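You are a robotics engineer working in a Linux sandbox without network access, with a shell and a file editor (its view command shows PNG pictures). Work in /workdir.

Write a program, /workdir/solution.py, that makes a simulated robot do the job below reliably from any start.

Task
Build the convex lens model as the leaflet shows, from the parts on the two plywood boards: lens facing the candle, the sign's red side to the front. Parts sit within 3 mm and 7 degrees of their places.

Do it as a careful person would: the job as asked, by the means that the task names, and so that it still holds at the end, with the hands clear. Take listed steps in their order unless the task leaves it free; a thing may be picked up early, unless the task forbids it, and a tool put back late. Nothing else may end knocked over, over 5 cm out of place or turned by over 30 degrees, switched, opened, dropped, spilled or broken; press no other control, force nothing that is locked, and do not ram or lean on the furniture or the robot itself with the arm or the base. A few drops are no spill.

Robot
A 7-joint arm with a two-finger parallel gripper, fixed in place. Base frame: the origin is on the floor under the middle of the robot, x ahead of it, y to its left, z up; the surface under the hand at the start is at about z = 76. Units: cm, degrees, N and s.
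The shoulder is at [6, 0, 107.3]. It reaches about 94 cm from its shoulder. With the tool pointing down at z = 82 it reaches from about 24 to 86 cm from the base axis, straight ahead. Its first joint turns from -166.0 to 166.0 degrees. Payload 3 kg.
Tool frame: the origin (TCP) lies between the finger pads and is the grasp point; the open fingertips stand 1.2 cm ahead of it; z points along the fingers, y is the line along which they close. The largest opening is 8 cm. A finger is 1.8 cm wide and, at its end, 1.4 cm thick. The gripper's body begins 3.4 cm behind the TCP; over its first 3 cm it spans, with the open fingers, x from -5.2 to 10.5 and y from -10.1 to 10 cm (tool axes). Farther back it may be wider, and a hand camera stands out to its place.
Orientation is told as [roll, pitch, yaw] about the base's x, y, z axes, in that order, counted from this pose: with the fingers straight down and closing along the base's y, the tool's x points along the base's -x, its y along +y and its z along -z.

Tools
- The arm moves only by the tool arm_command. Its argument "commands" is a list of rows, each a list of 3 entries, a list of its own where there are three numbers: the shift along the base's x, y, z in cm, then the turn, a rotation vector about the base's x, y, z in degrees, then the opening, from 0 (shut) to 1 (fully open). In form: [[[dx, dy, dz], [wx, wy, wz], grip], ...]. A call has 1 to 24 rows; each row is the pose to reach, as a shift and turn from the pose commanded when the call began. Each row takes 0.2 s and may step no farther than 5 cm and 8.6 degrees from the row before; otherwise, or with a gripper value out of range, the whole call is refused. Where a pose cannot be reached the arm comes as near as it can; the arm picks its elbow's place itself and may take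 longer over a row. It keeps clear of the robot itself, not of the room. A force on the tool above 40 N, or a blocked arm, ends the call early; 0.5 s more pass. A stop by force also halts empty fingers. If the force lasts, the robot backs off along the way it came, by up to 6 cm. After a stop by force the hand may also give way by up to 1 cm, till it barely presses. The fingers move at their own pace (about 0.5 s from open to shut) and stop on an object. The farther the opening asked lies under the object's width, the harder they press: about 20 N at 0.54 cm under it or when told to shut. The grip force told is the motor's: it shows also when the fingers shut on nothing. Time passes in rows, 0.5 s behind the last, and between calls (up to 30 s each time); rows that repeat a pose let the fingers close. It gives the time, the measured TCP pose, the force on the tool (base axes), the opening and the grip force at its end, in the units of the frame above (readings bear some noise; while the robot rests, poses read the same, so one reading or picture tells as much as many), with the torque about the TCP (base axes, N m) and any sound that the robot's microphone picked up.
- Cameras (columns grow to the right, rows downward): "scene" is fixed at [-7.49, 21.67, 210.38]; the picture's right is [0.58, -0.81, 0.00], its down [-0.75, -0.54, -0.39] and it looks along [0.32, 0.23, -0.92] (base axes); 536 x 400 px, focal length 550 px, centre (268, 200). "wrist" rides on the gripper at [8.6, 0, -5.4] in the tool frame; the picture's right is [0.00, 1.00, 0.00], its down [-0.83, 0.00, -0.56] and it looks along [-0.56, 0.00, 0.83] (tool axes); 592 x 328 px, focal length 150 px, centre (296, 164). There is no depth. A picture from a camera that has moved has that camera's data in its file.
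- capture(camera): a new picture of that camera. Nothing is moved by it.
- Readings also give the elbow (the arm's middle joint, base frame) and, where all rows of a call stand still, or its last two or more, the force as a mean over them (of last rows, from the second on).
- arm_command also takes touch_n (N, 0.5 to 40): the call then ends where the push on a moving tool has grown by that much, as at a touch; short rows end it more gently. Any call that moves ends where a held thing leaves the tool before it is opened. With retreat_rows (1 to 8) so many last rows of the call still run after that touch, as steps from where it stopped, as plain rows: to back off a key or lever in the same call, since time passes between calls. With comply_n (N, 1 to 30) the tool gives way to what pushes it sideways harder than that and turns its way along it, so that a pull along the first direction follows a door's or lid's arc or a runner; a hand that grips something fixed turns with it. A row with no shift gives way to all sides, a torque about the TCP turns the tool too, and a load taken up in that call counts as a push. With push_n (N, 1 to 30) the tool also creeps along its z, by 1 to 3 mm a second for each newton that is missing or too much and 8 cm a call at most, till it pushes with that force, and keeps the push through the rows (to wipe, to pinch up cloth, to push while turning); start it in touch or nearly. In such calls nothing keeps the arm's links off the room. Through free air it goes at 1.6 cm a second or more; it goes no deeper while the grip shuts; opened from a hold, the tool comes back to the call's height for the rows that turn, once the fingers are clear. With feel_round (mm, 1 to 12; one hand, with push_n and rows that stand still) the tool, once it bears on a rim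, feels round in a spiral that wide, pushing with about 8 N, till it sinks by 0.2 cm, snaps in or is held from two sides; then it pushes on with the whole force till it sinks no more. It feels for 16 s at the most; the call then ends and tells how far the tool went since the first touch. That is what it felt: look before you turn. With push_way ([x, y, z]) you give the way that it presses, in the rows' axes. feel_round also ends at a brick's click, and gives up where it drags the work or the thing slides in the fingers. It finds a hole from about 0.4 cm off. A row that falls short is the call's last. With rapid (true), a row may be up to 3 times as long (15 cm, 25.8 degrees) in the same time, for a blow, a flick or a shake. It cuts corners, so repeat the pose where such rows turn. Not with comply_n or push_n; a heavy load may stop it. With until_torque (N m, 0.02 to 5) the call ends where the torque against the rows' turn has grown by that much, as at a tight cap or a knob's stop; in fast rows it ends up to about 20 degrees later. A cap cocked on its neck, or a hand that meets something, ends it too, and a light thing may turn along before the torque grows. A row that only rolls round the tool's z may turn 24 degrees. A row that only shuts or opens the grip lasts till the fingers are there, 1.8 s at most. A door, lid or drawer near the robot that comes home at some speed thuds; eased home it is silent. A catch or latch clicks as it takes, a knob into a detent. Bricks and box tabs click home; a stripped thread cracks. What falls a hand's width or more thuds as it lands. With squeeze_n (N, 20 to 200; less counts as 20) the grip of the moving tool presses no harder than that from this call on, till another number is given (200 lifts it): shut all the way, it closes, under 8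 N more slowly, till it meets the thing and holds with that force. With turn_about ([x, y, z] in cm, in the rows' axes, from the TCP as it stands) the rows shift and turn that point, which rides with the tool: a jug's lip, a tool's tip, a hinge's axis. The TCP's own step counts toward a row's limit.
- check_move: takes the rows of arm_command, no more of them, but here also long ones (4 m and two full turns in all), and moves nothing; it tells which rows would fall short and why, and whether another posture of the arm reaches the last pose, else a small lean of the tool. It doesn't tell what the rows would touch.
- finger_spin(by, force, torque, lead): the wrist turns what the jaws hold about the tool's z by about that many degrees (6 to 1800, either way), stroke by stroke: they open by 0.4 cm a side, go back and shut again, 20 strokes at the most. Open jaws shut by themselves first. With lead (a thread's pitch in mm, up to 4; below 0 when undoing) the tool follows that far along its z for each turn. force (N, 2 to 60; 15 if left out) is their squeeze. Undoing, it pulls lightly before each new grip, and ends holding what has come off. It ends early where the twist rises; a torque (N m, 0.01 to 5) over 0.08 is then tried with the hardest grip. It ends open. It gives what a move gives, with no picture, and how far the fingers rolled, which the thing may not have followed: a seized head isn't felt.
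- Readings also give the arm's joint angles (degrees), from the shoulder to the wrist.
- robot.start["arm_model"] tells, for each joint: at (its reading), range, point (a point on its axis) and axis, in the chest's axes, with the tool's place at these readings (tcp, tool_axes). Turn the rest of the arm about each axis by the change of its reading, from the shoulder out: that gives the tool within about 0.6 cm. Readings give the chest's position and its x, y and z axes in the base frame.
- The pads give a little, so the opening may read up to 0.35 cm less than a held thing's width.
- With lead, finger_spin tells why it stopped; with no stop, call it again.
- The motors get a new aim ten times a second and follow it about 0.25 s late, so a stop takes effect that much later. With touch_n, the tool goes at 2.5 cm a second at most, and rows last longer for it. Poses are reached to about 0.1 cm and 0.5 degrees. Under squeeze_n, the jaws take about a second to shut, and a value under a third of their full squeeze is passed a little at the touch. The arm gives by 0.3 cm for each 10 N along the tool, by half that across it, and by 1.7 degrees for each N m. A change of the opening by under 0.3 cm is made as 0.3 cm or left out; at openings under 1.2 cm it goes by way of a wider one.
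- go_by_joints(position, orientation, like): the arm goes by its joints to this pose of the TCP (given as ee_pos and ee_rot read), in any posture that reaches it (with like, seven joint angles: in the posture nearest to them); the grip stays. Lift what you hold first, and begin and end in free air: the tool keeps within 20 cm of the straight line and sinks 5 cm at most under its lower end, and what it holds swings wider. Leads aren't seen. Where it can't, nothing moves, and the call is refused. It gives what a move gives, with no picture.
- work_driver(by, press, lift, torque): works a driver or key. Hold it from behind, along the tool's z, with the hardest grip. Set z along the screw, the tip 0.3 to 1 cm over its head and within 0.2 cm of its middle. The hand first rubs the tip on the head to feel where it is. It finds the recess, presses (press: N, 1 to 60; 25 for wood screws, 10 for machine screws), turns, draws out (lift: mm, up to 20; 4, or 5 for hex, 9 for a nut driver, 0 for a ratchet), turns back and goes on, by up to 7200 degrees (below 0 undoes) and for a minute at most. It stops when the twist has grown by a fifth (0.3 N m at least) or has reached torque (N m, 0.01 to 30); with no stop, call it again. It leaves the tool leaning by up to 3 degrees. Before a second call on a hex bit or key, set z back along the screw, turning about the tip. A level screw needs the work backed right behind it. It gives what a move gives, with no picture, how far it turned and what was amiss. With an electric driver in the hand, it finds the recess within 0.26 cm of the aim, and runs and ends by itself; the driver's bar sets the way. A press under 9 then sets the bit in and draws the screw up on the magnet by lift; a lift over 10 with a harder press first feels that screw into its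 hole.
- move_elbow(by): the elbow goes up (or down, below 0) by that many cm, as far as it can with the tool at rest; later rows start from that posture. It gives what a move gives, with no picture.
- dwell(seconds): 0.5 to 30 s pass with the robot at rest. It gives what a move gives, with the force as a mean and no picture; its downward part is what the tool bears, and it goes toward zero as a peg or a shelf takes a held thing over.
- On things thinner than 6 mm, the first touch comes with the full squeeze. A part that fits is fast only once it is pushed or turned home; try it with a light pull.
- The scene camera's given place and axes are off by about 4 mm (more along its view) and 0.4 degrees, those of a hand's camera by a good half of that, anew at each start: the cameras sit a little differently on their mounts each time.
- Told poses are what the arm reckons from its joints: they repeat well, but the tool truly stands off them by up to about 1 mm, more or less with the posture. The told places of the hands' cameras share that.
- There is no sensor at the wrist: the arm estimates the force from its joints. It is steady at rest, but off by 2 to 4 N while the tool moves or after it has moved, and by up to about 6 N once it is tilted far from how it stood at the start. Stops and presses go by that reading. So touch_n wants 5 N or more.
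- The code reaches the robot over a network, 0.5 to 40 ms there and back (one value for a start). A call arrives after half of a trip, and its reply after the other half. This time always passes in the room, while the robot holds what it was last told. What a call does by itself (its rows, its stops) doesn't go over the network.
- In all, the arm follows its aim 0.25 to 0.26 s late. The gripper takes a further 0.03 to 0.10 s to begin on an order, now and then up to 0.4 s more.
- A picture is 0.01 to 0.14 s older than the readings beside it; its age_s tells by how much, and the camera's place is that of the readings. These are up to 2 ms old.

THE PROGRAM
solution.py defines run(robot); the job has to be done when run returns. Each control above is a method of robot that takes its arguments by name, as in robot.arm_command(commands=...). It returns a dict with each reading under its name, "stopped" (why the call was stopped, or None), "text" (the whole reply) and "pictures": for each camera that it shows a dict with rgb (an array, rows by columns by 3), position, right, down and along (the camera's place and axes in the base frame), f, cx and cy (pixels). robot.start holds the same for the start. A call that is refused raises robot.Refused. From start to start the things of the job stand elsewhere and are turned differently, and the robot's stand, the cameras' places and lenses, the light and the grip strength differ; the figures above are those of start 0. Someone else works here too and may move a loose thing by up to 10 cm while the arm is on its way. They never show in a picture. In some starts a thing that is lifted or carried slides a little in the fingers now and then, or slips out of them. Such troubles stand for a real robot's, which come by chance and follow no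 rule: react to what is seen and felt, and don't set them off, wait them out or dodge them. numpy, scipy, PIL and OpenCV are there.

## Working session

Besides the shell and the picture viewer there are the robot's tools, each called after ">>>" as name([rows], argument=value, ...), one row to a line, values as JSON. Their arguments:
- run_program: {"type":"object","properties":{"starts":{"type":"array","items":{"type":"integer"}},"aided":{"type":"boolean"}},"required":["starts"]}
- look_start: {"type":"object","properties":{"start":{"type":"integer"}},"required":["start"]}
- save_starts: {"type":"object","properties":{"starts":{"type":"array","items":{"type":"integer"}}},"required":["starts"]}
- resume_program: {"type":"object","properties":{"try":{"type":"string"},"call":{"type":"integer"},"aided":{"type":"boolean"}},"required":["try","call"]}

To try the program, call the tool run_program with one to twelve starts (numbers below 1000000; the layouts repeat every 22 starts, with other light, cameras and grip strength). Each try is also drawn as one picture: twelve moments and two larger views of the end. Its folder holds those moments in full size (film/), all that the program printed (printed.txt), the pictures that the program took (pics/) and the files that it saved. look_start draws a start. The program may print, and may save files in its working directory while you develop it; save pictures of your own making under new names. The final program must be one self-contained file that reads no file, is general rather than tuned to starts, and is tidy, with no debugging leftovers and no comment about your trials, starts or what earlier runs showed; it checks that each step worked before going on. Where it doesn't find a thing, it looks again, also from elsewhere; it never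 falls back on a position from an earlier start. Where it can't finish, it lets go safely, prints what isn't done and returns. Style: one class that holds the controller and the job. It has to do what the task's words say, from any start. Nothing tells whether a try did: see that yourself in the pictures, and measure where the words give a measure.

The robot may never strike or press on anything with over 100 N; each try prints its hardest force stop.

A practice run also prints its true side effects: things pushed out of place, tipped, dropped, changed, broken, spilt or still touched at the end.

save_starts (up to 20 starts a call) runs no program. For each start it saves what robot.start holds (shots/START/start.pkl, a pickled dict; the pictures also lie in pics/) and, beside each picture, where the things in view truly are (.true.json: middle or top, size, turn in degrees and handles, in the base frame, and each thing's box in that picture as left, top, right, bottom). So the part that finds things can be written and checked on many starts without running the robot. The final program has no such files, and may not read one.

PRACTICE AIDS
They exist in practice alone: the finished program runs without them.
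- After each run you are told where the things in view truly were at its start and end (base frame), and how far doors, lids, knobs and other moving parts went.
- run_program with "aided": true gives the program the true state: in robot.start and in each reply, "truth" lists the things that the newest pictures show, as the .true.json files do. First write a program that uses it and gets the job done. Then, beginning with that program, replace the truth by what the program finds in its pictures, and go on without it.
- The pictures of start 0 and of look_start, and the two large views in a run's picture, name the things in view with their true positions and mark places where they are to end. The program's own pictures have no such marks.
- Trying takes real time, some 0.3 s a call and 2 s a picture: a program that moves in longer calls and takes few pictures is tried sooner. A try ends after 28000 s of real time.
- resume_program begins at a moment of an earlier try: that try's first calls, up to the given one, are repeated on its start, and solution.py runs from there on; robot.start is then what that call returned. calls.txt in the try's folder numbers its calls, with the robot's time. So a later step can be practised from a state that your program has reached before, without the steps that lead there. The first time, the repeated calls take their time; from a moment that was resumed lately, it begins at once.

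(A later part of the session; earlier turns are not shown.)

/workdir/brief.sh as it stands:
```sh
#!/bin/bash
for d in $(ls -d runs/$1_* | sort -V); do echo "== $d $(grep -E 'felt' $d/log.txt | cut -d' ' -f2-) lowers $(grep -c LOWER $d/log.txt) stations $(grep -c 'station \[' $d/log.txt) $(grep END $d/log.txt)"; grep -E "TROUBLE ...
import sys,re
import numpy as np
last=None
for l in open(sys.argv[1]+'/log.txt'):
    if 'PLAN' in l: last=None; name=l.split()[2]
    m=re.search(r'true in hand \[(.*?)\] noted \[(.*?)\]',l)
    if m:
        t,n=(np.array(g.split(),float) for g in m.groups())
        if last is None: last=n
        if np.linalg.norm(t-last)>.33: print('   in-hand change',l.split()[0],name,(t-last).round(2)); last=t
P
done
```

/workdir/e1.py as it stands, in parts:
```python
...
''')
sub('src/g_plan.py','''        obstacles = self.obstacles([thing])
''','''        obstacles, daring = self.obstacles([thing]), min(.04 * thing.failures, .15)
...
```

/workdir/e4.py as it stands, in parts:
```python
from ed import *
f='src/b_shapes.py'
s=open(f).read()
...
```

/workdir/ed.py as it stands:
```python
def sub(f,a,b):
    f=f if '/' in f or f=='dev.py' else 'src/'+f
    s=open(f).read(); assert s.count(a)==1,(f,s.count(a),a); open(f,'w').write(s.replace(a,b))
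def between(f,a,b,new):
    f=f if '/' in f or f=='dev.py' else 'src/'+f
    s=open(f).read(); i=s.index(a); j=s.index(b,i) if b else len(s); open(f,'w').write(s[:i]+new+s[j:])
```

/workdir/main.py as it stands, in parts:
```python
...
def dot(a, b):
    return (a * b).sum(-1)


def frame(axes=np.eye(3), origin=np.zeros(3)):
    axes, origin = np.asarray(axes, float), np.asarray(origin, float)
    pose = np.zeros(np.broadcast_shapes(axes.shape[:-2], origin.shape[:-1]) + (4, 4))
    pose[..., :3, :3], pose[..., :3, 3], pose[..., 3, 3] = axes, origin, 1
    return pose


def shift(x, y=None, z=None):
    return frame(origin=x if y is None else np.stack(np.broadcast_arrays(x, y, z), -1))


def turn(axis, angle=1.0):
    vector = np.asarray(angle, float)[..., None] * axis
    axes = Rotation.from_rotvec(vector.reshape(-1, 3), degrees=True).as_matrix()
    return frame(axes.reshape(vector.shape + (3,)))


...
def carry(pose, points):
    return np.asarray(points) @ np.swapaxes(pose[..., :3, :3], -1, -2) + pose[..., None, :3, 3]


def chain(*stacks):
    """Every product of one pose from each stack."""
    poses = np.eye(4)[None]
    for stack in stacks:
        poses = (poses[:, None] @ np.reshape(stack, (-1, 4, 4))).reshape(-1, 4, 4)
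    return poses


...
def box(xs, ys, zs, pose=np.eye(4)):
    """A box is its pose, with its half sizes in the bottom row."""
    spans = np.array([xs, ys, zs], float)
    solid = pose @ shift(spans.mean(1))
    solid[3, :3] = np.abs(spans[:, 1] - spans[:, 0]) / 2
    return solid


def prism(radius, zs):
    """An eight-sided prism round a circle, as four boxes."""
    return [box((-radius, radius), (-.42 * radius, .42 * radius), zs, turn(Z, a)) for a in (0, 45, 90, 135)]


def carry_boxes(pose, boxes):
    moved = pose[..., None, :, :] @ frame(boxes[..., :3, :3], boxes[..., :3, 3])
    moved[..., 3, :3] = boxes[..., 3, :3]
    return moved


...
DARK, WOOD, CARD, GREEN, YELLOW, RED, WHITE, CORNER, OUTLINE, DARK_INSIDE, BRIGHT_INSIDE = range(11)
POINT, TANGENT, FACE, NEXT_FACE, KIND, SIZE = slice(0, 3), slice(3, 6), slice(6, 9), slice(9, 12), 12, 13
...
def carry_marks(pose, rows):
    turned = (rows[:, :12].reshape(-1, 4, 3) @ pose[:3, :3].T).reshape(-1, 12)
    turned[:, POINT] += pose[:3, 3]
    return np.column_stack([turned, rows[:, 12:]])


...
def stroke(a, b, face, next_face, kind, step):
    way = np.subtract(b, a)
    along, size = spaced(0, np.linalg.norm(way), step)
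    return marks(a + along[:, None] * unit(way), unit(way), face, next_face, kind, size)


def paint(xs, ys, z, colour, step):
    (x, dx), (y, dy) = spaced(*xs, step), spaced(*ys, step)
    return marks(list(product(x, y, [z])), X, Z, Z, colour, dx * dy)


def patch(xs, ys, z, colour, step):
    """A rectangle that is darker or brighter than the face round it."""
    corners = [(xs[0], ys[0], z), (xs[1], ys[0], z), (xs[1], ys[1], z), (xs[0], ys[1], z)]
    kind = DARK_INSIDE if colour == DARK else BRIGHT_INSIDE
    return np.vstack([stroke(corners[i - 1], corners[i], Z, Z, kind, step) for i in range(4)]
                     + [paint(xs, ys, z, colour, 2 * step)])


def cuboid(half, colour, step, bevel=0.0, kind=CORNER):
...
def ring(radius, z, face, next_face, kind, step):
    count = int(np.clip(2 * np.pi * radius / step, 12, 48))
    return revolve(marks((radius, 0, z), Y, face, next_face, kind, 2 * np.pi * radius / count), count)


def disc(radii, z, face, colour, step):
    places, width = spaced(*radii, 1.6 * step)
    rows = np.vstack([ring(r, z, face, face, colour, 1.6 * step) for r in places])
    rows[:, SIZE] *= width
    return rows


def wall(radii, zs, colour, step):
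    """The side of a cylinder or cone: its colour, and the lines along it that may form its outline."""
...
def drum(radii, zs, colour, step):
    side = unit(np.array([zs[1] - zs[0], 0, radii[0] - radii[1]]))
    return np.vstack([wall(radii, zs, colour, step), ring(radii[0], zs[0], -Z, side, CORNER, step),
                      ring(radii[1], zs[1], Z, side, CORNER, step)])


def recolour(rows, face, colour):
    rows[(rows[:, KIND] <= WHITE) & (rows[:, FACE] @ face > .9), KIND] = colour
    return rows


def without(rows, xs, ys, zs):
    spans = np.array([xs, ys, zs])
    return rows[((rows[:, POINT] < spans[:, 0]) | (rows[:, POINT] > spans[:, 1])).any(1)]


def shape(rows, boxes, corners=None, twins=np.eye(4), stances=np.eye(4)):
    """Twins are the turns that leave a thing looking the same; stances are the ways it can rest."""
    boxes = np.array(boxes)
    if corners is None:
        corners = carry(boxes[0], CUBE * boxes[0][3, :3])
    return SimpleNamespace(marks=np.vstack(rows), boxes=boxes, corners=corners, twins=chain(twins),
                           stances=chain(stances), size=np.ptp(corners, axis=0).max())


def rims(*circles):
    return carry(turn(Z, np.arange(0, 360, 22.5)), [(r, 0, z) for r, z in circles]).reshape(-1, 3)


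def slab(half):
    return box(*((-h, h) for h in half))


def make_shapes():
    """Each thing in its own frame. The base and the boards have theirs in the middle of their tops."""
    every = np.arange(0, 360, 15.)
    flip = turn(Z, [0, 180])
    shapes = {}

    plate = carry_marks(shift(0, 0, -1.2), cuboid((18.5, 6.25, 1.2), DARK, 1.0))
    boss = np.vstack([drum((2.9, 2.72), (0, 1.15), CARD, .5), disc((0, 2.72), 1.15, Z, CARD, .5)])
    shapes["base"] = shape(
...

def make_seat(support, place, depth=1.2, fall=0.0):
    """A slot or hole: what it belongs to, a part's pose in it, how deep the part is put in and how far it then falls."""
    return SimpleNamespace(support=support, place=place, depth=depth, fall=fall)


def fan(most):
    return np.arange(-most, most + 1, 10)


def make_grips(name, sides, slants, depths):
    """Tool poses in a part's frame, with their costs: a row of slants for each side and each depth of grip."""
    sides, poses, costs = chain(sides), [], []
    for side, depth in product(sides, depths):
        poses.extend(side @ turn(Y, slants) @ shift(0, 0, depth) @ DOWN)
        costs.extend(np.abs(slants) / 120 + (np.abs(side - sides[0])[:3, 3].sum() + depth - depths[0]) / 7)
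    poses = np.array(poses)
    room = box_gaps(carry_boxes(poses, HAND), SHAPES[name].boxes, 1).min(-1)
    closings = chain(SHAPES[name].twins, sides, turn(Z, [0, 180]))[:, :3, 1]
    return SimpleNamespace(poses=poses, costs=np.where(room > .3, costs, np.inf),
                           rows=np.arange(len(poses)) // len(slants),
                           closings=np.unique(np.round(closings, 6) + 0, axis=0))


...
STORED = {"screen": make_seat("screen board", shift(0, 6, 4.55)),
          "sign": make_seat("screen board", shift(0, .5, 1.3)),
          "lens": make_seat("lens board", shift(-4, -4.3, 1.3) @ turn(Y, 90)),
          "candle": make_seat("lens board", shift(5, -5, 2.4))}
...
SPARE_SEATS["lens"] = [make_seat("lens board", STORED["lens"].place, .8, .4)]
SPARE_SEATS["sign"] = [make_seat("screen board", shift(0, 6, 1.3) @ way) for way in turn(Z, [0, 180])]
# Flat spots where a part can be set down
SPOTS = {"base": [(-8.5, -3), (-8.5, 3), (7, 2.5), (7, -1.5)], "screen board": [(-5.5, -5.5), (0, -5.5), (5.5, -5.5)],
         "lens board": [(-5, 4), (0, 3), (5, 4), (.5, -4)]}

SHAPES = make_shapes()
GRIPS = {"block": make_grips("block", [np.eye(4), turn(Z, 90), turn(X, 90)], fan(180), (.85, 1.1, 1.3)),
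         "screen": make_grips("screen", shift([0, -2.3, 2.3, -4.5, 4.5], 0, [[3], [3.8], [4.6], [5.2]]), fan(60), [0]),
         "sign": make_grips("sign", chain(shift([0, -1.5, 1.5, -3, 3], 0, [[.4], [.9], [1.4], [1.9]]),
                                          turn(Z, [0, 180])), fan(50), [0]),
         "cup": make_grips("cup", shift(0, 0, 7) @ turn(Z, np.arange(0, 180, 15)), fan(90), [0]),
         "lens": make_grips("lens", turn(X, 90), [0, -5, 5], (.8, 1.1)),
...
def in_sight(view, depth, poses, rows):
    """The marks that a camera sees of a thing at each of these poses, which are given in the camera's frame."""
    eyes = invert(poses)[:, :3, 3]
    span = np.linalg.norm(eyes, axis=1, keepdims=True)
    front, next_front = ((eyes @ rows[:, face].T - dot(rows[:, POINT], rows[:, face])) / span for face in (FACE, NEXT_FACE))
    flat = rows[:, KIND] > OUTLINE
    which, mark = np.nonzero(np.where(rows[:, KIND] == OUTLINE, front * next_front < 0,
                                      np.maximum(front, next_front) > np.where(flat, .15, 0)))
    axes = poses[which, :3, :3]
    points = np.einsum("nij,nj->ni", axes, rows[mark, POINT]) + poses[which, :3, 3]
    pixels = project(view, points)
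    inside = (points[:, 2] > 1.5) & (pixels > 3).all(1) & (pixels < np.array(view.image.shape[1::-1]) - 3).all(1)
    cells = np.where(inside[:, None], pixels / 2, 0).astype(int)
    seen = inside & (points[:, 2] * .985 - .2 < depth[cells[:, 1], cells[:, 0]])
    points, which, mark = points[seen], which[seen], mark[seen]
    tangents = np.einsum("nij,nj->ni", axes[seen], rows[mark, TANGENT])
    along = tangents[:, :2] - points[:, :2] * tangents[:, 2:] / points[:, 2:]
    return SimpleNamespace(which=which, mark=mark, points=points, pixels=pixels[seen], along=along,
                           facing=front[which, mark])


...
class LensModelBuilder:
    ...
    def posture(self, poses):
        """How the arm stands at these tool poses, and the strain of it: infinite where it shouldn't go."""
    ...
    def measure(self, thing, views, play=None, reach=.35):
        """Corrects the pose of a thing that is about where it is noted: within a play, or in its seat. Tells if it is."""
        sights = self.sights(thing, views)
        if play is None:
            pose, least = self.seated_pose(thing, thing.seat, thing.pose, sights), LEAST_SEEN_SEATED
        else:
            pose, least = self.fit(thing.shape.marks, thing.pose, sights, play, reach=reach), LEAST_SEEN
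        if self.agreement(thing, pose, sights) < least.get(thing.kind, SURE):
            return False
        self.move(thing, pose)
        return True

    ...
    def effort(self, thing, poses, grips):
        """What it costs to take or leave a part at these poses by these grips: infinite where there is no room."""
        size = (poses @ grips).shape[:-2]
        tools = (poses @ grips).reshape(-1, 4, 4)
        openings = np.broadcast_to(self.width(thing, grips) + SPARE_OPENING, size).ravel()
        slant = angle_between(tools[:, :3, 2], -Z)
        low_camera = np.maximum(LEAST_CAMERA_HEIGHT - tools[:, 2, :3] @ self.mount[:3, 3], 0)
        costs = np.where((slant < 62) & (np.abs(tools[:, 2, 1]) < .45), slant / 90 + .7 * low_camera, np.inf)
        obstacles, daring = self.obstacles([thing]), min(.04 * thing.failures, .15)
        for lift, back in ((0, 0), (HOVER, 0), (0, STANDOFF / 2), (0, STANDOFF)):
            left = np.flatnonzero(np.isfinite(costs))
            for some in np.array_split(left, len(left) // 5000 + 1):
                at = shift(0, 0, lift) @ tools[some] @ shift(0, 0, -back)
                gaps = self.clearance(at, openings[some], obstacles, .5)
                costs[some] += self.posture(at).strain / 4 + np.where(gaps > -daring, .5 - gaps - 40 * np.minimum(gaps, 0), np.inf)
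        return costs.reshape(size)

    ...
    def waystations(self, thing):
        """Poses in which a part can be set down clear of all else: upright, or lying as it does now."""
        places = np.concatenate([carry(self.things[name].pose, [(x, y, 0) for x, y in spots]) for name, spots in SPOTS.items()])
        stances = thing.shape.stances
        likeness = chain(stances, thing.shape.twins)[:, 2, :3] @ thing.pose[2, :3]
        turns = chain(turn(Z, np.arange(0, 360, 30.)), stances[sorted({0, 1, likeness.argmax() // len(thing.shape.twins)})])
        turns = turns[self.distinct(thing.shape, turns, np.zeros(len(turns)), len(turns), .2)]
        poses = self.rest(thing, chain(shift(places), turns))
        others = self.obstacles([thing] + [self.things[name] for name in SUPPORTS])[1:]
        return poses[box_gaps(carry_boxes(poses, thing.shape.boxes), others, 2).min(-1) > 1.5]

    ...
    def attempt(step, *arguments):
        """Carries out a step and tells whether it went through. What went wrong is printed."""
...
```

```bash
cd /workdir && cp main.py main_before.py && cat > e5.py <<'E'
from ed import *
between('b_shapes.py','def make_shapes():','def make_seat(','''def base_shape():
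    plate = without(carry_marks(shift(0, 0, -1.2), cuboid((18.5, 6.25, 1.2), DARK, 1.0)), (-3.5, 2.5), (-3, 3), (-1, 1))
    middle = shift(-.52, 0, 0)
    boss = np.vstack([drum((2.9, 2.72), (0, 1.15), CARD, .5), disc((0, 2.72), 1.15, Z, CARD, .5)])
    pockets = [patch((-16.26, -13.74), (2.14, 4.66), 0, DARK, .25),
               patch((-16.26, -13.74), (-4.66, -2.14), 0, DARK, .25),
               patch((2, 11.2), (-5.2, -4.8), 0, DARK, .4),
               carry_marks(shift(14, 0, 0), ring(1.68, 0, Z, Z, DARK_INSIDE, .3))]
    lines = [patch((-13.05, -4.5), (-.09, .09), 0, WHITE, .5), patch((3.45, 11.83), (-.09, .09), 0, WHITE, .5),
             patch((-.61, -.43), (3.8, 5.84), 0, WHITE, .3), patch((-.61, -.43), (-5.84, -3.8), 0, WHITE, .3)]
    return shape([plate, carry_marks(middle, boss), *pockets, *lines],
                 [box((-18.5, 18.5), (-6.25, 6.25), (-2.4, 0)), *carry_boxes(middle, np.array(prism(2.9, (0, 1.15))))])


def block_shape():
    bar = without(cuboid((1.2, 1.2, 1.6), CARD, .25, .04), (-.25, .25), (-2, 2), (0, 2))
    slot = patch((-.205, .205), (-1.2, 1.2), 1.6, DARK, .25)
    for end in ((1.19, 2), (-2, -1.19)):
        slot = without(slot, (-1, 1), end, (0, 2))
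    notch = without(patch((-.205, .205), (0, 1.6), 1.2, DARK, .25), (-.2, .2), (1.59, 2), (0, 2))
    return shape([bar, slot] + [carry_marks(way @ turn(X, 90), notch) for way in BOTH_WAYS], [slab((1.2, 1.2, 1.6))],
                 twins=BOTH_WAYS, stances=[np.eye(4), turn(X, 90), turn(Y, 90), turn(X, 180)])


def screen_shape():
    return shape([cuboid((5.5, .13, 5.75), WHITE, .5, kind=OUTLINE)], [slab((5.5, .15, 5.75))],
                 twins=chain(BOTH_WAYS, turn(Y, [0, 180])), stances=turn(X, [0, 90]))


def sign_shape():
    return shape([recolour(cuboid((4.5, .15, 2.5), CARD, .4), -Y, RED)], [slab((4.5, .15, 2.5))],
                 stances=turn(X, [0, 90, -90]))


def cup_shape():
    slope = np.array([.993, 0, .116])
    slit = patch((-2.15, 2.15), (-.34, .34), 7.05, DARK, .2)
    slit[slit[:, KIND] == DARK, SIZE] *= 6
    rows = [wall((3.32, 2.5), (.5, 7.6), WHITE, .6), ring(3.48, .12, -Z, slope, CORNER, .5),
            ring(2.5, 7.6, Z, slope, CORNER, .35),
            without(disc((0, 2.4), 7.05, Z, WHITE, .5), (-3, 3), (-.5, .5), (0, 9)), slit]
    boxes = prism(3.5, (0, 1)) + prism(3.25, (1, 3.3)) + prism(3.0, (3.3, 5.5)) + prism(2.75, (5.5, 7.6))
    return shape(rows, boxes, rims((3.5, 0), (2.5, 7.6)), BOTH_WAYS,
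                 [np.eye(4), *chain(turn(Y, 97), turn(Z, [0, 45, 90, 135]))])


def lens_shape():
    return shape([ring(2.5, 0, Z, -Z, CORNER, .35)], prism(2.5, (-.4, .4)), rims((2.5, 0), (.1, .4), (.1, -.4)),
                 chain(ALL_ROUND, turn(X, [0, 180])), turn(Y, [90, 0]))


def cap_shape():
    rows = [drum((1.6, 1.6), (-.9, .9), GREEN, .25), disc((0, 1.6), -.9, -Z, GREEN, .3),
            disc((.85, 1.4), .9, Z, WHITE, .25), ring(1.43, .9, Z, Z, BRIGHT_INSIDE, .25),
            ring(.82, .9, Z, Z, DARK_INSIDE, .25)]
    return shape(rows, prism(1.6, (-.9, .9)), rims((1.6, -.9), (1.6, .9)), ALL_ROUND, turn(Y, [0, 90, 180]))


def candle_shape():
    wick = box((-.1, .1), (-.1, .1), (3.6, 4.4))
    return shape([drum((.65, .65), (-3.6, 3.05), YELLOW, .3), drum((.65, .22), (3.05, 3.6), YELLOW, .3)],
                 prism(.65, (-3.6, 3.6)) + [wick], rims((.65, -3.6), (.65, 3.05)), ALL_ROUND, turn(Y, [0, 90]))


def board_shape(name, *features):
    """A plywood board, which is told from the other by the parts that stand in it."""
    rows = [carry_marks(shift(0, 0, -.8), cuboid((9.5, 9, .8), WOOD, 1.0)), *features]
    for part, seat in STORED.items():
        if seat.support == name:
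            standing = without(carry_marks(seat.place, SHAPES[part].marks), (-20, 20), (-20, 20), (-5, 0))
            standing[:, SIZE] *= np.where(standing[:, KIND] == YELLOW, 5, 1)
            rows.append(standing[standing[:, KIND] != WHITE])
    return shape(rows, [box((-9.5, 9.5), (-9, 9), (-1.6, 0))])


def leaflet_shape():
    sheet = turn(X, 60)
    rows = [without(paint((-21, 21), (0, 29.7), 0, WHITE, 3), (0, 20), (0, 9), (-1, 1)),
            patch((1, 19.2), (1.4, 7.6), 0, DARK, .7)]
    rows += [stroke((u, 0, 0), (u, 29.7, 0), Z, -Z, CORNER, 1.5) for u in (-21, 21)]
    rows += [stroke((-21, 29.7, 0), (21, 29.7, 0), Z, -Z, CORNER, 1.5)]
    rows += [stroke((-20, v, 0), (20, v, 0), Z, Z, CORNER, 2) for v in (.7, 9.4, 18.2, 26.9)]
    rows += [stroke((u, 9.4, 0), (u, 26.9, 0), Z, Z, CORNER, 2) for u in (-10.1, 0, 10.1)]
    return shape([carry_marks(sheet, np.vstack(rows))],
                 [box((-15, 15), (-1.8, 20), (-2.3, 0)), box((-21.5, 21.5), (-.5, 30.5), (-3, .5), sheet)])


''')
f='b_shapes.py'
sub(f,'''def shape(rows, boxes, corners=None, twins=np.eye(4), stances=np.eye(4)):
    """Twins are''','''# The things, each in its own frame. The base and the boards have theirs in the middle of their tops.
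BOTH_WAYS, ALL_ROUND = turn(Z, [0, 180]), turn(Z, np.arange(0, 360, 15.))


def shape(rows, boxes, corners=None, twins=np.eye(4), stances=np.eye(4)):
    """Twins are''')
sub(f,'''SHAPES = make_shapes()
''','''SHAPES = {"base": base_shape(), "leaflet": leaflet_shape(), "block": block_shape(), "screen": screen_shape(),
          "cup": cup_shape(), "lens": lens_shape(), "cap": cap_shape(), "candle": candle_shape(), "sign": sign_shape()}
SHAPES["screen board"] = board_shape("screen board")
SHAPES["lens board"] = board_shape("lens board", patch((-4.4, -3.6), (-6.33, -2.27), 0, DARK, .3))
''')
sub(f,"A slot or hole: what it belongs to, a part's pose in it, how deep the part is put in and how far it then falls.","A slot or hole: what it is in, a part's pose in it, how deep the part is put in and how far it then falls.")
sub(f,'chain(SHAPES[name].twins, sides, turn(Z, [0, 180]))','chain(SHAPES[name].twins, sides, BOTH_WAYS)')
sub(f,'for way in turn(Z, [0, 180])]','for way in BOTH_WAYS]')
sub(f,'''[[.4], [.9], [1.4], [1.9]]),
                                          turn(Z, [0, 180])), fan(50), [0]),''','''[[.4], [.9], [1.4], [1.9]]), BOTH_WAYS),
                            fan(50), [0]),''')
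sub('b_views.py','''    front, next_front = ((eyes @ rows[:, face].T - dot(rows[:, POINT], rows[:, face])) / span for face in (FACE, NEXT_FACE))
''','''    front, next_front = ((eyes @ rows[:, face].T - dot(rows[:, POINT], rows[:, face])) / span
                         for face in (FACE, NEXT_FACE))
''')
sub('f_survey.py',"Corrects the pose of a thing that is about where it is noted: within a play, or in its seat. Tells if it is.","Corrects a thing's noted pose, within a play or else within its seat. Tells whether the thing is there.")
f='g_plan.py'
sub(f,'''                costs[some] += self.posture(at).strain / 4 + np.where(gaps > -daring, .5 - gaps - 40 * np.minimum(gaps, 0), np.inf)
''','''                tightness = np.where(gaps > -daring, .5 - gaps - 40 * np.minimum(gaps, 0), np.inf)
                costs[some] += self.posture(at).strain / 4 + tightness
''')
sub(f,'''        places = np.concatenate([carry(self.things[name].pose, [(x, y, 0) for x, y in spots]) for name, spots in SPOTS.items()])
        stances = thing.shape.stances
        likeness = chain(stances, thing.shape.twins)[:, 2, :3] @ thing.pose[2, :3]
        turns = chain(turn(Z, np.arange(0, 360, 30.)), stances[sorted({0, 1, likeness.argmax() // len(thing.shape.twins)})])
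''','''        places = np.array([(self.things[name].pose @ (x, y, 0, 1))[:3] for name in SPOTS for x, y in SPOTS[name]])
        stances, twins = thing.shape.stances, thing.shape.twins
        present = (chain(stances, twins)[:, 2, :3] @ thing.pose[2, :3]).argmax() // len(twins)
        turns = chain(turn(Z, np.arange(0, 360, 30.)), stances[sorted({0, 1, present})])
''')
E
python3 e5.py; ./build.sh; awk 'length>120{print FILENAME":"FNR": "$0}' main.py; python3 - <<'E'
import main as a, main_before as b, numpy as np, ast
for k in b.SHAPES:
    for f in ('marks','boxes','corners','twins','stances'):
        x,y=getattr(a.SHAPES[k],f),getattr(b.SHAPES[k],f); assert x.shape==y.shape and np.allclose(x,y),(k,f)
for k in b.GRIPS: assert np.allclose(a.GRIPS[k].poses,b.GRIPS[k].poses)
src=open('main.py').read(); t=ast.parse(src)
import re
names=set()
for n in ast.walk(t):
    if isinstance(n,ast.FunctionDef): names.add(n.name)
    if isinstance(n,ast.Name) and isinstance(n.ctx,ast.Store): names.add(n.id)
    if isinstance(n,ast.Attribute) and isinstance(n.ctx,ast.Store): names.add(n.attr)
    if isinstance(n,ast.arg): names.add(n.arg)
print([n for n in names if len(re.findall(r'\b'+n+r'\b',src))<2], len(src.split('\n')))
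E
grep -n -B3 -A1 "^class \|^def \|^    # ---" main.py | python3 -c "
import sys,re
s=open('/workdir/main.py').read()
print('top-level defs lacking 2 blanks:',re.findall(r'[^\n]\n\n?(?:def|class) (\w+)',s)); print('3+ blanks',len(re.findall(r'\n\n\n\n',s)), 'in-class double', re.findall(r'\n\n\n    (\S.{20})',s), 'no blank before section', re.findall(r'[^\n]\n    # ---+ (.*)',s))"
```

```text
['run', '__init__'] 1691
top-level defs lacking 2 blanks: []
3+ blanks 0 in-class double [] no blank before section []
```

>>> run_program(starts=[1011,1012,1013,1014,1015,1016,1017,1018,1019,1020,1021,1022], aided=true)

```text
start 1011: the program ran to its end; ended at 796 s after 371 calls; force stops 0; side effects: none; picture: runs/033_start1011/film.png
truly, at the start (base frame, cm): lens model base middle [35.2, 53.1, 77.8], turned -36.0 degrees; slotted block middle [3.5, 64.2, 79.2], turned 140.0 degrees; slotted block middle [8.8, 58.9, 77.2], turned 24.0 degrees; white screen board middle [6.4, 74.3, 82.1], turned -44.0 degrees; red title sign middle [2.6, 70.5, 78.9], turned -44.0 degrees; slit paper cup middle [51.6, 31.3, 81.4], turned 18.0 degrees; round glass lens middle [44.7, 22.4, 78.9], turned -139.0 degrees; green bottle cap middle [62.4, 24.3, 77.7], turned -95.0 degrees; yellow candle middle [50.2, 15.2, 80.0], turned 131.0 degrees
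truly, at the end (base frame, cm): lens model base middle [35.2, 53.1, 77.8], turned -36.0 degrees; slotted block middle [21.1, 59.2, 79.1], turned -37.0 degrees; slotted block middle [25.1, 64.7, 79.1], turned 143.0 degrees; white screen board middle [23.2, 61.8, 84.8], turned 53.0 degrees; red title sign middle [37.5, 45.1, 79.8], turned -36.0 degrees; slit paper cup middle [34.9, 53.4, 82.2], turned 54.0 degrees; round glass lens middle [34.8, 53.3, 86.7], turned 53.0 degrees; green bottle cap middle [46.5, 44.9, 78.7], turned 44.0 degrees; yellow candle middle [46.5, 44.9, 81.7], turned 76.0 degrees; lens parts board middle [50.6, 22.3, 76.8], turned -49.0 degrees
truly, parts that move: lighter trigger slides from 0 (shut) to 8 (open) mm: -0 at the start, -0 to -0 on the way, -0 at the end; matchbox tray slides from 0 (shut) to 98 (open) mm: 0 at the start, 0 to 0 on the way, 0 at the end
The model is built.

start 1012: the program ran to its end; ended at 670 s after 318 calls; force stops 0; side effects: none; picture: runs/033_start1012/film.png
truly, at the start (base frame, cm): lens model base middle [38.5, 55.5, 77.8], turned -45.0 degrees; slotted block middle [8.1, 67.2, 79.2], turned 156.0 degrees; slotted block middle [26.5, 77.8, 77.2], turned -127.0 degrees; white screen board middle [15.8, 79.3, 82.1], turned -45.0 degrees; red title sign middle [12.0, 75.5, 78.9], turned -45.0 degrees; slit paper cup middle [56.0, 38.9, 81.4], turned -136.0 degrees; round glass lens middle [51.4, 30.6, 78.9], turned -143.0 degrees; green bottle cap middle [64.7, 24.0, 78.5], turned 9.0 degrees; yellow candle middle [56.4, 23.0, 80.0], turned 127.0 degrees; lens parts board middle [57.3, 30.0, 76.8], turned -53.0 degrees; lens model leaflet middle [74.9, 54.2, 90.8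], turned -51.0 degrees
truly, at the end (base frame, cm): lens model base middle [38.5, 55.5, 77.8], turned -45.0 degrees; slotted block middle [30.4, 68.5, 79.1], turned 134.0 degrees; slotted block middle [25.5, 63.7, 79.1], turned -46.0 degrees; white screen board middle [28.1, 66.2, 84.8], turned -136.0 degrees; red title sign middle [39.7, 47.3, 79.8], turned -45.0 degrees; slit paper cup middle [38.2, 55.8, 82.2], turned -135.0 degrees; round glass lens middle [38.2, 55.7, 86.7], turned 44.0 degrees; green bottle cap middle [48.5, 45.6, 78.7], turned 70.0 degrees; yellow candle middle [48.6, 45.5, 81.7], turned -161.0 degrees
truly, parts that move: lighter trigger slides from 0 (shut) to 8 (open) mm: -0 at the start, -0 to -0 on the way, -0 at the end; matchbox tray slides from 0 (shut) to 98 (open) mm: 0 at the start, 0 to 0 on the way, 0 at the end
The model is built.

start 1013: the program ran to its end; ended at 906 s after 418 calls; force stops 0; side effects: none; picture: runs/033_start1013/film.png
truly, at the start (base frame, cm): lens model base middle [29.6, 45.8, 77.8], turned -48.0 degrees; slotted block middle [6.4, 84.6, 77.2], turned 97.0 degrees; slotted block middle [18.2, 70.1, 77.2], turned -58.0 degrees; white screen board middle [11.2, 72.0, 82.1], turned -66.0 degrees; red title sign middle [6.3, 69.9, 78.9], turned -66.0 degrees; slit paper cup middle [60.9, 16.9, 80.8], turned -163.0 degrees; round glass lens middle [45.4, 23.4, 78.9], turned -135.0 degrees; green bottle cap middle [48.4, 19.9, 78.5], turned -105.0 degrees; yellow candle middle [51.3, 16.6, 80.0], turned 135.0 degrees; lens parts board middle [51.3, 23.7, 76.8], turned -45.0 degrees; lens model leaflet middle [62.3, 49.1, 90.8], turned -50.0 degrees
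truly, at the end (base frame, cm): lens model base middle [29.6, 45.8, 77.8], turned -48.0 degrees; slotted block middle [22.2, 59.3, 79.1], turned -49.0 degrees; slotted block middle [17.1, 54.7, 79.1], turned -49.0 degrees; white screen board middle [19.7, 57.0, 84.8], turned -138.0 degrees; red title sign middle [30.4, 37.6, 79.8], turned -48.0 degrees; slit paper cup middle [29.3, 46.1, 82.2], turned -138.0 degrees; round glass lens middle [29.3, 46.3, 86.7], turned -134.0 degrees; green bottle cap middle [39.0, 35.5, 78.7], turned 59.0 degrees; yellow candle middle [39.0, 35.4, 81.7], turned -102.0 degrees
truly, parts that move: lighter trigger slides from 0 (shut) to 8 (open) mm: -0 at the start, -0 to -0 on the way, -0 at the end; matchbox tray slides from 0 (shut) to 98 (open) mm: 0 at the start, 0 to 0 on the way, 0 at the end
The model is built.

start 1014: the program ran to its end; ended at 716 s after 335 calls; force stops 0; side effects: none; picture: runs/033_start1014/film.png
truly, at the start (base frame, cm): lens model base middle [35.9, 62.4, 77.8], turned -42.0 degrees; slotted block middle [-3.4, 82.9, 77.2], turned -105.0 degrees; slotted block middle [8.8, 72.5, 79.2], turned -45.0 degrees; white screen board middle [14.3, 83.0, 82.1], turned -45.0 degrees; red title sign middle [10.6, 79.2, 78.9], turned -45.0 degrees; slit paper cup middle [58.2, 44.1, 81.4], turned 40.0 degrees; round glass lens middle [51.5, 39.0, 78.9], turned -140.0 degrees; green bottle cap middle [51.2, 32.7, 78.5], turned 170.0 degrees; yellow candle middle [56.9, 31.8, 80.0], turned 130.0 degrees
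truly, at the end (base frame, cm): lens model base middle [35.9, 62.4, 77.8], turned -42.0 degrees; slotted block middle [22.5, 70.0, 79.1], turned 138.0 degrees; slotted block middle [27.1, 75.0, 79.1], turned -41.0 degrees; white screen board middle [24.8, 72.6, 84.8], turned -132.0 degrees; red title sign middle [37.4, 54.3, 79.8], turned -42.0 degrees; slit paper cup middle [35.5, 62.6, 82.2], turned 47.0 degrees; round glass lens middle [35.5, 62.6, 86.7], turned -132.0 degrees; green bottle cap middle [46.2, 52.9, 78.7], turned -176.0 degrees; yellow candle middle [46.1, 52.8, 81.7], turned -4.0 degrees
truly, parts that move: lighter trigger slides from 0 (shut) to 8 (open) mm: -0 at the start, -0 to -0 on the way, -0 at the end; matchbox tray slides from 0 (shut) to 98 (open) mm: 0 at the start, 0 to 0 on the way, 0 at the end
The model is built.

start 1015: the program ran to its end; ended at 810 s after 374 calls; force stops 0; side effects: none; picture: runs/033_start1015/film.png
truly, at the start (base frame, cm): lens model base middle [35.0, 51.2, 77.8], turned -32.0 degrees; slotted block middle [1.1, 73.5, 79.2], turned -95.0 degrees; slotted block middle [10.9, 84.5, 79.2], turned 10.0 degrees; white screen board middle [16.8, 77.4, 82.1], turned -45.0 degrees; red title sign middle [13.0, 73.6, 78.9], turned -45.0 degrees; slit paper cup middle [59.8, 32.0, 81.4], turned 94.0 degrees; round glass lens middle [50.1, 24.8, 78.9], turned -122.0 degrees; green bottle cap middle [54.8, 13.9, 77.5], turned -25.0 degrees; yellow candle middle [57.4, 19.5, 80.0], turned 148.0 degrees; lens parts board middle [55.8, 26.4, 76.8], turned -32.0 degrees
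truly, at the end (base frame, cm): lens model base middle [35.0, 51.2, 77.8], turned -32.0 degrees; slotted block middle [24.1, 62.1, 79.1], turned -32.0 degrees; slotted block middle [20.5, 56.3, 79.1], turned -31.0 degrees; white screen board middle [22.5, 59.2, 84.8], turned 58.0 degrees; red title sign middle [37.9, 43.4, 79.8], turned -32.0 degrees; slit paper cup middle [34.7, 51.5, 82.2], turned 57.0 degrees; round glass lens middle [34.6, 51.4, 86.7], turned 58.0 degrees; green bottle cap middle [46.8, 43.8, 78.7], turned 119.0 degrees; yellow candle middle [46.8, 43.8, 81.7], turned 40.0 degrees
truly, parts that move: lighter trigger slides from 0 (shut) to 8 (open) mm: -0 at the start, -0 to -0 on the way, -0 at the end
The model is built.

start 1016: the program ran to its end; ended at 616 s after 287 calls; force stops 0; side effects: none; picture: runs/033_start1016/film.png
truly, at the start (base frame, cm): lens model base middle [42.7, 50.6, 77.8], turned -41.0 degrees; slotted block middle [17.6, 76.4, 79.2], turned -64.0 degrees; slotted block middle [12.6, 72.8, 79.2], turned 127.0 degrees; white screen board middle [20.7, 76.5, 82.1], turned -58.0 degrees; red title sign middle [16.1, 73.7, 78.9], turned -58.0 degrees; slit paper cup middle [64.5, 33.6, 81.4], turned 46.0 degrees; round glass lens middle [58.3, 28.0, 78.9], turned -134.0 degrees; green bottle cap middle [72.6, 29.8, 78.5], turned -152.0 degrees; yellow candle middle [64.3, 21.2, 80.0], turned 136.0 degrees; lens parts board middle [64.2, 28.3, 76.8], turned -44.0 degrees
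truly, at the end (base frame, cm): lens model base middle [42.7, 50.6, 77.8], turned -41.0 degrees; slotted block middle [29.1, 57.9, 79.1], turned 138.0 degrees; slotted block middle [33.6, 63.0, 79.1], turned 138.0 degrees; white screen board middle [31.4, 60.5, 84.8], turned -132.0 degrees; red title sign middle [44.3, 42.5, 79.8], turned -41.0 degrees; slit paper cup middle [42.3, 51.0, 82.2], turned 49.0 degrees; round glass lens middle [42.3, 50.9, 86.7], turned 50.0 degrees; green bottle cap middle [53.2, 41.3, 78.7], turned -156.0 degrees; yellow candle middle [53.1, 41.3, 81.7], turned -138.0 degrees
truly, parts that move: lighter trigger slides from 0 (shut) to 8 (open) mm: -0 at the start, -0 to -0 on the way, -0 at the end; matchbox tray slides from 0 (shut) to 98 (open) mm: 0 at the start, 0 to 0 on the way, 0 at the end
The model is built.

start 1017: the program ran to its end; ended at 604 s after 292 calls; force stops 0; side effects: none; picture: runs/033_start1017/film.png
truly, at the start (base frame, cm): lens model base middle [29.9, 62.5, 77.8], turned -48.0 degrees; slotted block middle [-6.2, 76.0, 79.2], turned -4.0 degrees; slotted block middle [6.1, 72.8, 79.2], turned -166.0 degrees; white screen board middle [6.5, 84.0, 82.1], turned -40.0 degrees; red title sign middle [3.0, 79.9, 78.9], turned -40.0 degrees; slit paper cup middle [56.5, 32.9, 81.4], turned -38.0 degrees; round glass lens middle [42.4, 30.8, 78.9], turned -140.0 degrees; green bottle cap middle [37.9, 32.2, 78.5], turned 5.0 degrees; yellow candle middle [47.6, 23.5, 80.0], turned 130.0 degrees; lens parts board middle [48.3, 30.5, 76.8], turned -50.0 degrees
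truly, at the end (base frame, cm): lens model base middle [29.9, 62.5, 77.8], turned -48.0 degrees; slotted block middle [22.4, 76.0, 79.1], turned -49.0 degrees; slotted block middle [17.3, 71.4, 79.1], turned 131.0 degrees; white screen board middle [19.9, 73.7, 84.8], turned -138.0 degrees; red title sign middle [30.5, 54.2, 79.8], turned -48.0 degrees; slit paper cup middle [29.6, 63.0, 82.2], turned 42.0 degrees; round glass lens middle [29.5, 63.0, 86.7], turned 42.0 degrees; green bottle cap middle [39.2, 52.1, 78.7], turned 73.0 degrees; yellow candle middle [39.2, 52.1, 81.7], turned 88.0 degrees
truly, parts that move: lighter trigger slides from 0 (shut) to 8 (open) mm: -0 at the start, -0 to -0 on the way, -0 at the end
The model is built.

start 1018: the program ran to its end; ended at 625 s after 293 calls; force stops 0; side effects: none; picture: runs/033_start1018/film.png
truly, at the start (base frame, cm): lens model base middle [40.7, 49.6, 77.8], turned 161.0 degrees; slotted block middle [22.3, 69.8, 79.2], turned -108.0 degrees; slotted block middle [10.5, 70.8, 79.2], turned -20.0 degrees; white screen board middle [20.1, 80.7, 82.1], turned -45.0 degrees; red title sign middle [16.3, 77.0, 78.9], turned -45.0 degrees; slit paper cup middle [66.6, 34.5, 81.4], turned 40.0 degrees; round glass lens middle [59.8, 29.5, 78.9], turned -140.0 degrees; green bottle cap middle [61.7, 25.0, 78.5], turned 166.0 degrees; yellow candle middle [65.1, 22.2, 80.0], turned 130.0 degrees
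truly, at the end (base frame, cm): lens model base middle [40.7, 49.6, 77.8], turned 161.0 degrees; slotted block middle [53.8, 41.5, 79.1], turned 162.0 degrees; slotted block middle [56.0, 48.0, 79.1], turned 162.0 degrees; white screen board middle [55.1, 44.8, 84.8], turned -109.0 degrees; red title sign middle [36.1, 56.6, 79.8], turned 161.0 degrees; slit paper cup middle [41.3, 49.5, 82.2], turned 71.0 degrees; round glass lens middle [41.3, 49.6, 86.7], turned 71.0 degrees; green bottle cap middle [27.4, 54.2, 78.7], turned 120.0 degrees; yellow candle middle [27.4, 54.3, 81.7], turned -86.0 degrees
truly, parts that move: lighter trigger slides from 0 (shut) to 8 (open) mm: -0 at the start, -0 to -0 on the way, -0 at the end
The model is built.

start 1019: the program ran to its end; ended at 758 s after 353 calls; force stops 0; side effects: none; picture: runs/033_start1019/film.png
truly, at the start (base frame, cm): lens model base middle [38.7, 55.1, 77.8], turned -57.0 degrees; slotted block middle [3.8, 79.2, 79.2], turned 23.0 degrees; slotted block middle [22.9, 76.4, 77.2], turned 9.0 degrees; white screen board middle [12.7, 77.4, 82.1], turned -40.0 degrees; red title sign middle [9.2, 73.4, 78.9], turned -40.0 degrees; slit paper cup middle [59.7, 32.7, 81.4], turned 10.0 degrees; round glass lens middle [50.8, 27.4, 78.9], turned -147.0 degrees; green bottle cap middle [59.8, 15.5, 77.6], turned 59.0 degrees; yellow candle middle [55.2, 19.4, 80.0], turned 123.0 degrees; lens parts board middle [56.6, 26.4, 76.8], turned -57.0 degrees
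truly, at the end (base frame, cm): lens model base middle [38.7, 55.1, 77.8], turned -57.0 degrees; slotted block middle [33.4, 69.5, 79.1], turned 124.0 degrees; slotted block middle [27.7, 65.8, 79.1], turned -56.0 degrees; white screen board middle [30.5, 67.7, 84.8], turned -147.0 degrees; red title sign middle [38.2, 46.8, 79.8], turned -57.0 degrees; slit paper cup middle [38.4, 55.4, 82.2], turned -147.0 degrees; round glass lens middle [38.3, 55.6, 86.7], turned 24.0 degrees; green bottle cap middle [46.4, 43.2, 78.7], turned 95.0 degrees; yellow candle middle [46.5, 43.2, 81.7], turned -37.0 degrees
truly, parts that move: lighter trigger slides from 0 (shut) to 8 (open) mm: -0 at the start, -0 to -0 on the way, -0 at the end; matchbox tray slides from 0 (shut) to 98 (open) mm: 0 at the start, 0 to 0 on the way, 0 at the end
The model is built.

start 1020: the program ran to its end; ended at 649 s after 302 calls; force stops 0; side effects: none; picture: runs/033_start1020/film.png
truly, at the start (base frame, cm): lens model base middle [38.4, 48.2, 77.8], turned -34.0 degrees; slotted block middle [4.3, 64.0, 79.2], turned -44.0 degrees; slotted block middle [10.0, 52.2, 77.2], turned -110.0 degrees; white screen board middle [9.9, 69.7, 82.1], turned -44.0 degrees; red title sign middle [6.2, 65.9, 78.9], turned -44.0 degrees; slit paper cup middle [59.5, 27.1, 81.4], turned -10.0 degrees; round glass lens middle [51.5, 21.2, 78.9], turned -145.0 degrees; green bottle cap middle [61.0, 16.9, 78.5], turned 125.0 degrees; yellow candle middle [56.1, 13.5, 80.0], turned 125.0 degrees; lens parts board middle [57.3, 20.5, 76.8], turned -55.0 degrees
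truly, at the end (base frame, cm): lens model base middle [38.4, 48.2, 77.8], turned -34.0 degrees; slotted block middle [24.0, 53.8, 79.1], turned -35.0 degrees; slotted block middle [27.9, 59.4, 79.1], turned 145.0 degrees; white screen board middle [26.1, 56.7, 84.8], turned -125.0 degrees; red title sign middle [41.1, 40.3, 79.8], turned -34.0 degrees; slit paper cup middle [38.0, 48.5, 82.2], turned 55.0 degrees; round glass lens middle [38.1, 48.4, 86.7], turned 60.0 degrees; green bottle cap middle [50.0, 40.4, 78.7], turned 172.0 degrees; yellow candle middle [50.0, 40.5, 81.7], turned -120.0 degrees
truly, parts that move: lighter trigger slides from 0 (shut) to 8 (open) mm: -0 at the start, -0 to -0 on the way, -0 at the end; matchbox tray slides from 0 (shut) to 98 (open) mm: 0 at the start, 0 to 0 on the way, 0 at the end
The model is built.

start 1021: the program ran to its end; ended at 718 s after 334 calls; force stops 0; side effects: none; picture: runs/033_start1021/film.png
truly, at the start (base frame, cm): lens model base middle [42.3, 53.5, 77.8], turned -46.0 degrees; slotted block middle [13.4, 82.4, 79.2], turned -73.0 degrees; slotted block middle [17.4, 67.3, 79.2], turned -41.0 degrees; white screen board middle [24.0, 82.2, 82.1], turned -53.0 degrees; red title sign middle [19.7, 79.0, 78.9], turned -53.0 degrees; slit paper cup middle [74.3, 27.0, 81.4], turned -80.0 degrees; round glass lens middle [58.8, 28.8, 78.9], turned -132.0 degrees; green bottle cap middle [55.4, 30.8, 78.5], turned 65.0 degrees; yellow candle middle [65.1, 22.3, 80.0], turned 138.0 degrees; lens parts board middle [64.7, 29.4, 76.8], turned -42.0 degrees
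truly, at the end (base frame, cm): lens model base middle [42.3, 53.5, 77.8], turned -46.0 degrees; slotted block middle [29.4, 61.9, 79.1], turned 134.0 degrees; slotted block middle [34.3, 66.6, 79.1], turned 133.0 degrees; white screen board middle [31.9, 64.1, 84.8], turned -136.0 degrees; red title sign middle [43.3, 45.3, 79.8], turned -46.0 degrees; slit paper cup middle [41.9, 53.8, 82.2], turned -136.0 degrees; round glass lens middle [41.8, 53.9, 86.7], turned 38.0 degrees; green bottle cap middle [52.1, 43.5, 78.7], turned 116.0 degrees; yellow candle middle [52.1, 43.5, 81.7], turned 161.0 degrees
truly, parts that move: lighter trigger slides from 0 (shut) to 8 (open) mm: -0 at the start, -0 to -0 on the way, -0 at the end
The model is built.

start 1022: the program ran to its end; ended at 765 s after 353 calls; force stops 0; side effects: none; picture: runs/033_start1022/film.png
truly, at the start (base frame, cm): lens model base middle [43.2, 65.0, 77.8], turned -47.0 degrees; slotted block middle [6.4, 76.4, 79.2], turned -173.0 degrees; slotted block middle [11.3, 69.3, 77.2], turned 57.0 degrees; white screen board middle [17.7, 86.3, 82.1], turned -37.0 degrees; red title sign middle [14.5, 82.0, 78.9], turned -37.0 degrees; slit paper cup middle [59.8, 41.3, 81.4], turned 64.0 degrees; round glass lens middle [52.7, 32.8, 78.9], turned -130.0 degrees; green bottle cap middle [70.3, 38.6, 77.5], turned 142.0 degrees; yellow candle middle [59.3, 26.5, 80.0], turned 140.0 degrees; lens parts board middle [58.6, 33.6, 76.8], turned -40.0 degrees
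truly, at the end (base frame, cm): lens model base middle [43.2, 65.0, 77.8], turned -47.0 degrees; slotted block middle [30.4, 73.6, 79.1], turned 133.0 degrees; slotted block middle [35.4, 78.3, 79.1], turned 133.0 degrees; white screen board middle [33.0, 75.7, 84.8], turned -137.0 degrees; red title sign middle [44.1, 56.8, 79.8], turned -47.0 degrees; slit paper cup middle [42.9, 65.5, 82.2], turned -136.0 degrees; round glass lens middle [43.0, 65.5, 86.7], turned -138.0 degrees; green bottle cap middle [52.8, 54.9, 78.7], turned 111.0 degrees; yellow candle middle [52.7, 54.8, 81.7], turned 70.0 degrees
truly, parts that move: lighter trigger slides from 0 (shut) to 8 (open) mm: -0 at the start, -0 to -0 on the way, -0 at the end
The model is built.
```

```bash
cd /workdir; python3 verdict.py 033; ./brief.sh 033 6 | grep -v "^==" | cut -c1-110; python3 t20.py 033 | sed -E 's/ +/ /g; s/blk.*//'; grep -E "INSPECT lens" runs/033_start10{19,21,20}/log.txt | cut -c1-90
```

```text
033_start1011 ('796', '145') L 12 | sig 1.4mm t4 y-0 | redo  | ["the first block didn't come up"]  
033_start1012 ('670', '118') L 12 | scr 2.3mm t0 y-1, can 2.2mm t0 y0 | redo  | []  
033_start1013 ('906', '159') L 13 | len 1.2mm t4 y0 | redo sc  | ['the arm stopped on its way: stoppe']  
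033_start1014 ('716', '117') L 10 | can 2.1mm t0 y0 | redo  | []  
033_start1015 ('810', '145') L 11 |  | redo  | ["the cap didn't come up", 'no clear way was found']  
033_start1016 ('616', '98') L 9 | can 2.2mm t0 y0 | redo  | []  
033_start1017 ('604', '106') L 11 | sig 1.0mm t4 y0 | redo  | []  
033_start1018 ('625', '103') L 8 | scr 2.4mm t2 y-0, len 2.0mm t0 y0, sig 1.3mm t4 y-0 | redo  | []  
033_start1019 ('758', '121') L 11 | len 1.5mm t5 y0, can 2.3mm t0 y0 | redo sc  | []  
033_start1020 ('649', '103') L 9 | len 1.7mm t4 y0 | redo  | []  
033_start1021 ('718', '117') L 10 |  | redo sc  | []  
033_start1022 ('765', '120') L 11 | scr 2.2mm t3 y-0, len 2.0mm t2 y0 | redo sc  | []  
184 TROUBLE the first block didn't come up
471 INSPECT screen False [0.25 1.61] [-0.24  0.07  0.  ]
551 TROUBLE the arm stopped on its way: stopped in row 10: the held thing left the tool; the commanded pose is
   in-hand change 561 cup [-0.14 -0.05  0.71]
467 TROUBLE the cap didn't come up
524 TROUBLE no clear way was found
   in-hand change 580 cap [-0.42 -0.02  0.51]
   in-hand change 390 lens [0.2  0.03 0.61]
414 INSPECT screen False [0.22 1.83] [-0.21  0.09 -0.  ]
300 INSPECT screen False [0.26 2.28] [ 0.18 -0.19 -0.01]
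402 PLAN lens none
356 INSPECT screen False [0.24 1.62] [-0.24 -0.01 -0.  ]
   in-hand change 153 first [-0.12  0.02  0.69]
   in-hand change 487 lens [-0.07 -0.    0.54]
033_start1011 inhand [ 0.1 -0.01 0.04] [ 0.04 0.19 -0.06] true [0.18 0.01] t 1 y-1.1 seen [ 0.09 0.02 -0 
033_start1012 inhand [-0.01 -0.05 0.19] [-0.13 0.03 0.18] true [0.01 0.28] t 0 y-1.0 seen [-0.02 0.09 -0 
033_start1013 inhand [-0.1 -0.02 0.03] [-0.09 0.03 0.04] true [-0.15 0.17] t 2 y-0.9 seen [-0.24 0.07 0 
033_start1013 inhand [-0.01 0.03 0.09] [-0.09 0.03 0.04] true [0.07 0.11] t 0 y0.1 seen [-0.08 0.06 0 
033_start1014 inhand [-0.11 -0. 0.01] [-0.06 0.03 0.05] true [0.07 0.02] t 0 y0.4 seen [0.04 0.05 0 
033_start1015 inhand [-0.05 0.05 -0.13] [ 0.02 0.01 -0.03] true [0.16 0.06] t 2 y0.4 seen [ 0.08 0.08 -0 
033_start1016 inhand [-0.06 -0.08 0.06] [-0.13 -0.01 0.08] true [-0.1 -0.03] t 0 y-1.0 seen [-0.09 0. 0 
033_start1017 inhand [ 0.13 0.04 -0.04] [ 0.07 0.06 -0.05] true [-0.1 -0.04] t 0 y0.1 seen [-0.09 -0.02 0 
033_start1018 inhand [0.03 0.07 0.11] [-0.01 -0.01 0.08] true [-0.19 -0.14] t 2 y-0.0 seen [-0.17 -0.07 -0 
033_start1019 inhand [-0.09 0.03 0.09] [-0.09 0.06 0.06] true [-0.07 0.11] t 2 y-0.0 seen [-0.21 0.09 -0 
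033_start1019 inhand [-0.05 0. 0.04] [-0.09 0.06 0.06] true [-0.04 -0.03] t 0 y-0.0 seen [-0.06 -0.03 0 
033_start1020 inhand [-0.02 -0.01 0.11] [-0.07 -0.05 0.1 ] true [0.05 0.12] t 0 y-0.9 seen [-0.02 0.12 -0 
033_start1021 inhand [ 0.11 -0.04 -0.04] [ 0. -0.05 -0.08] true [ 0.21 -0.34] t 2 y-0.1 seen [ 0.18 -0.19 -0 
033_start1021 inhand [ 0.01 -0.02 -0.04] [ 0. -0.05 -0.08] true [ 0.14 -0.12] t 2 y-0.1 seen [ 0.08 -0.05 0 
033_start1022 inhand [-0.13 -0.03 -0.07] [-0.12 0.01 -0.02] true [-0.21 0.09] t 2 y-0.5 seen [-0.24 -0.01 -0 
033_start1022 inhand [ 0.05 -0.01 0.18] [-0.12 0.01 -0.02] true [ 0.21 -0.04] t 3 y-0.5 seen [ 0.13 -0.06 0 
runs/033_start1019/log.txt:563 INSPECT lens True [0.17 3.33] [-0.16 -0.07  0.  ]
runs/033_start1019/log.txt:752 INSPECT lens True [0.24 4.81] [-0.15 -0.18 -0.  ]
runs/033_start1021/log.txt:515 INSPECT lens True [0.06 2.82] [-0.05 -0.03 -0.  ]
runs/033_start1021/log.txt:712 INSPECT lens True [0.16 4.81] [-0.16 -0.05 -0.01]
runs/033_start1020/log.txt:453 INSPECT lens True [0.04 4.44] [ 0.04  0.   -0.  ]
runs/033_start1020/log.txt:642 INSPECT lens True [0.07 4.07] [ 0.07 -0.   -0.  ]
```

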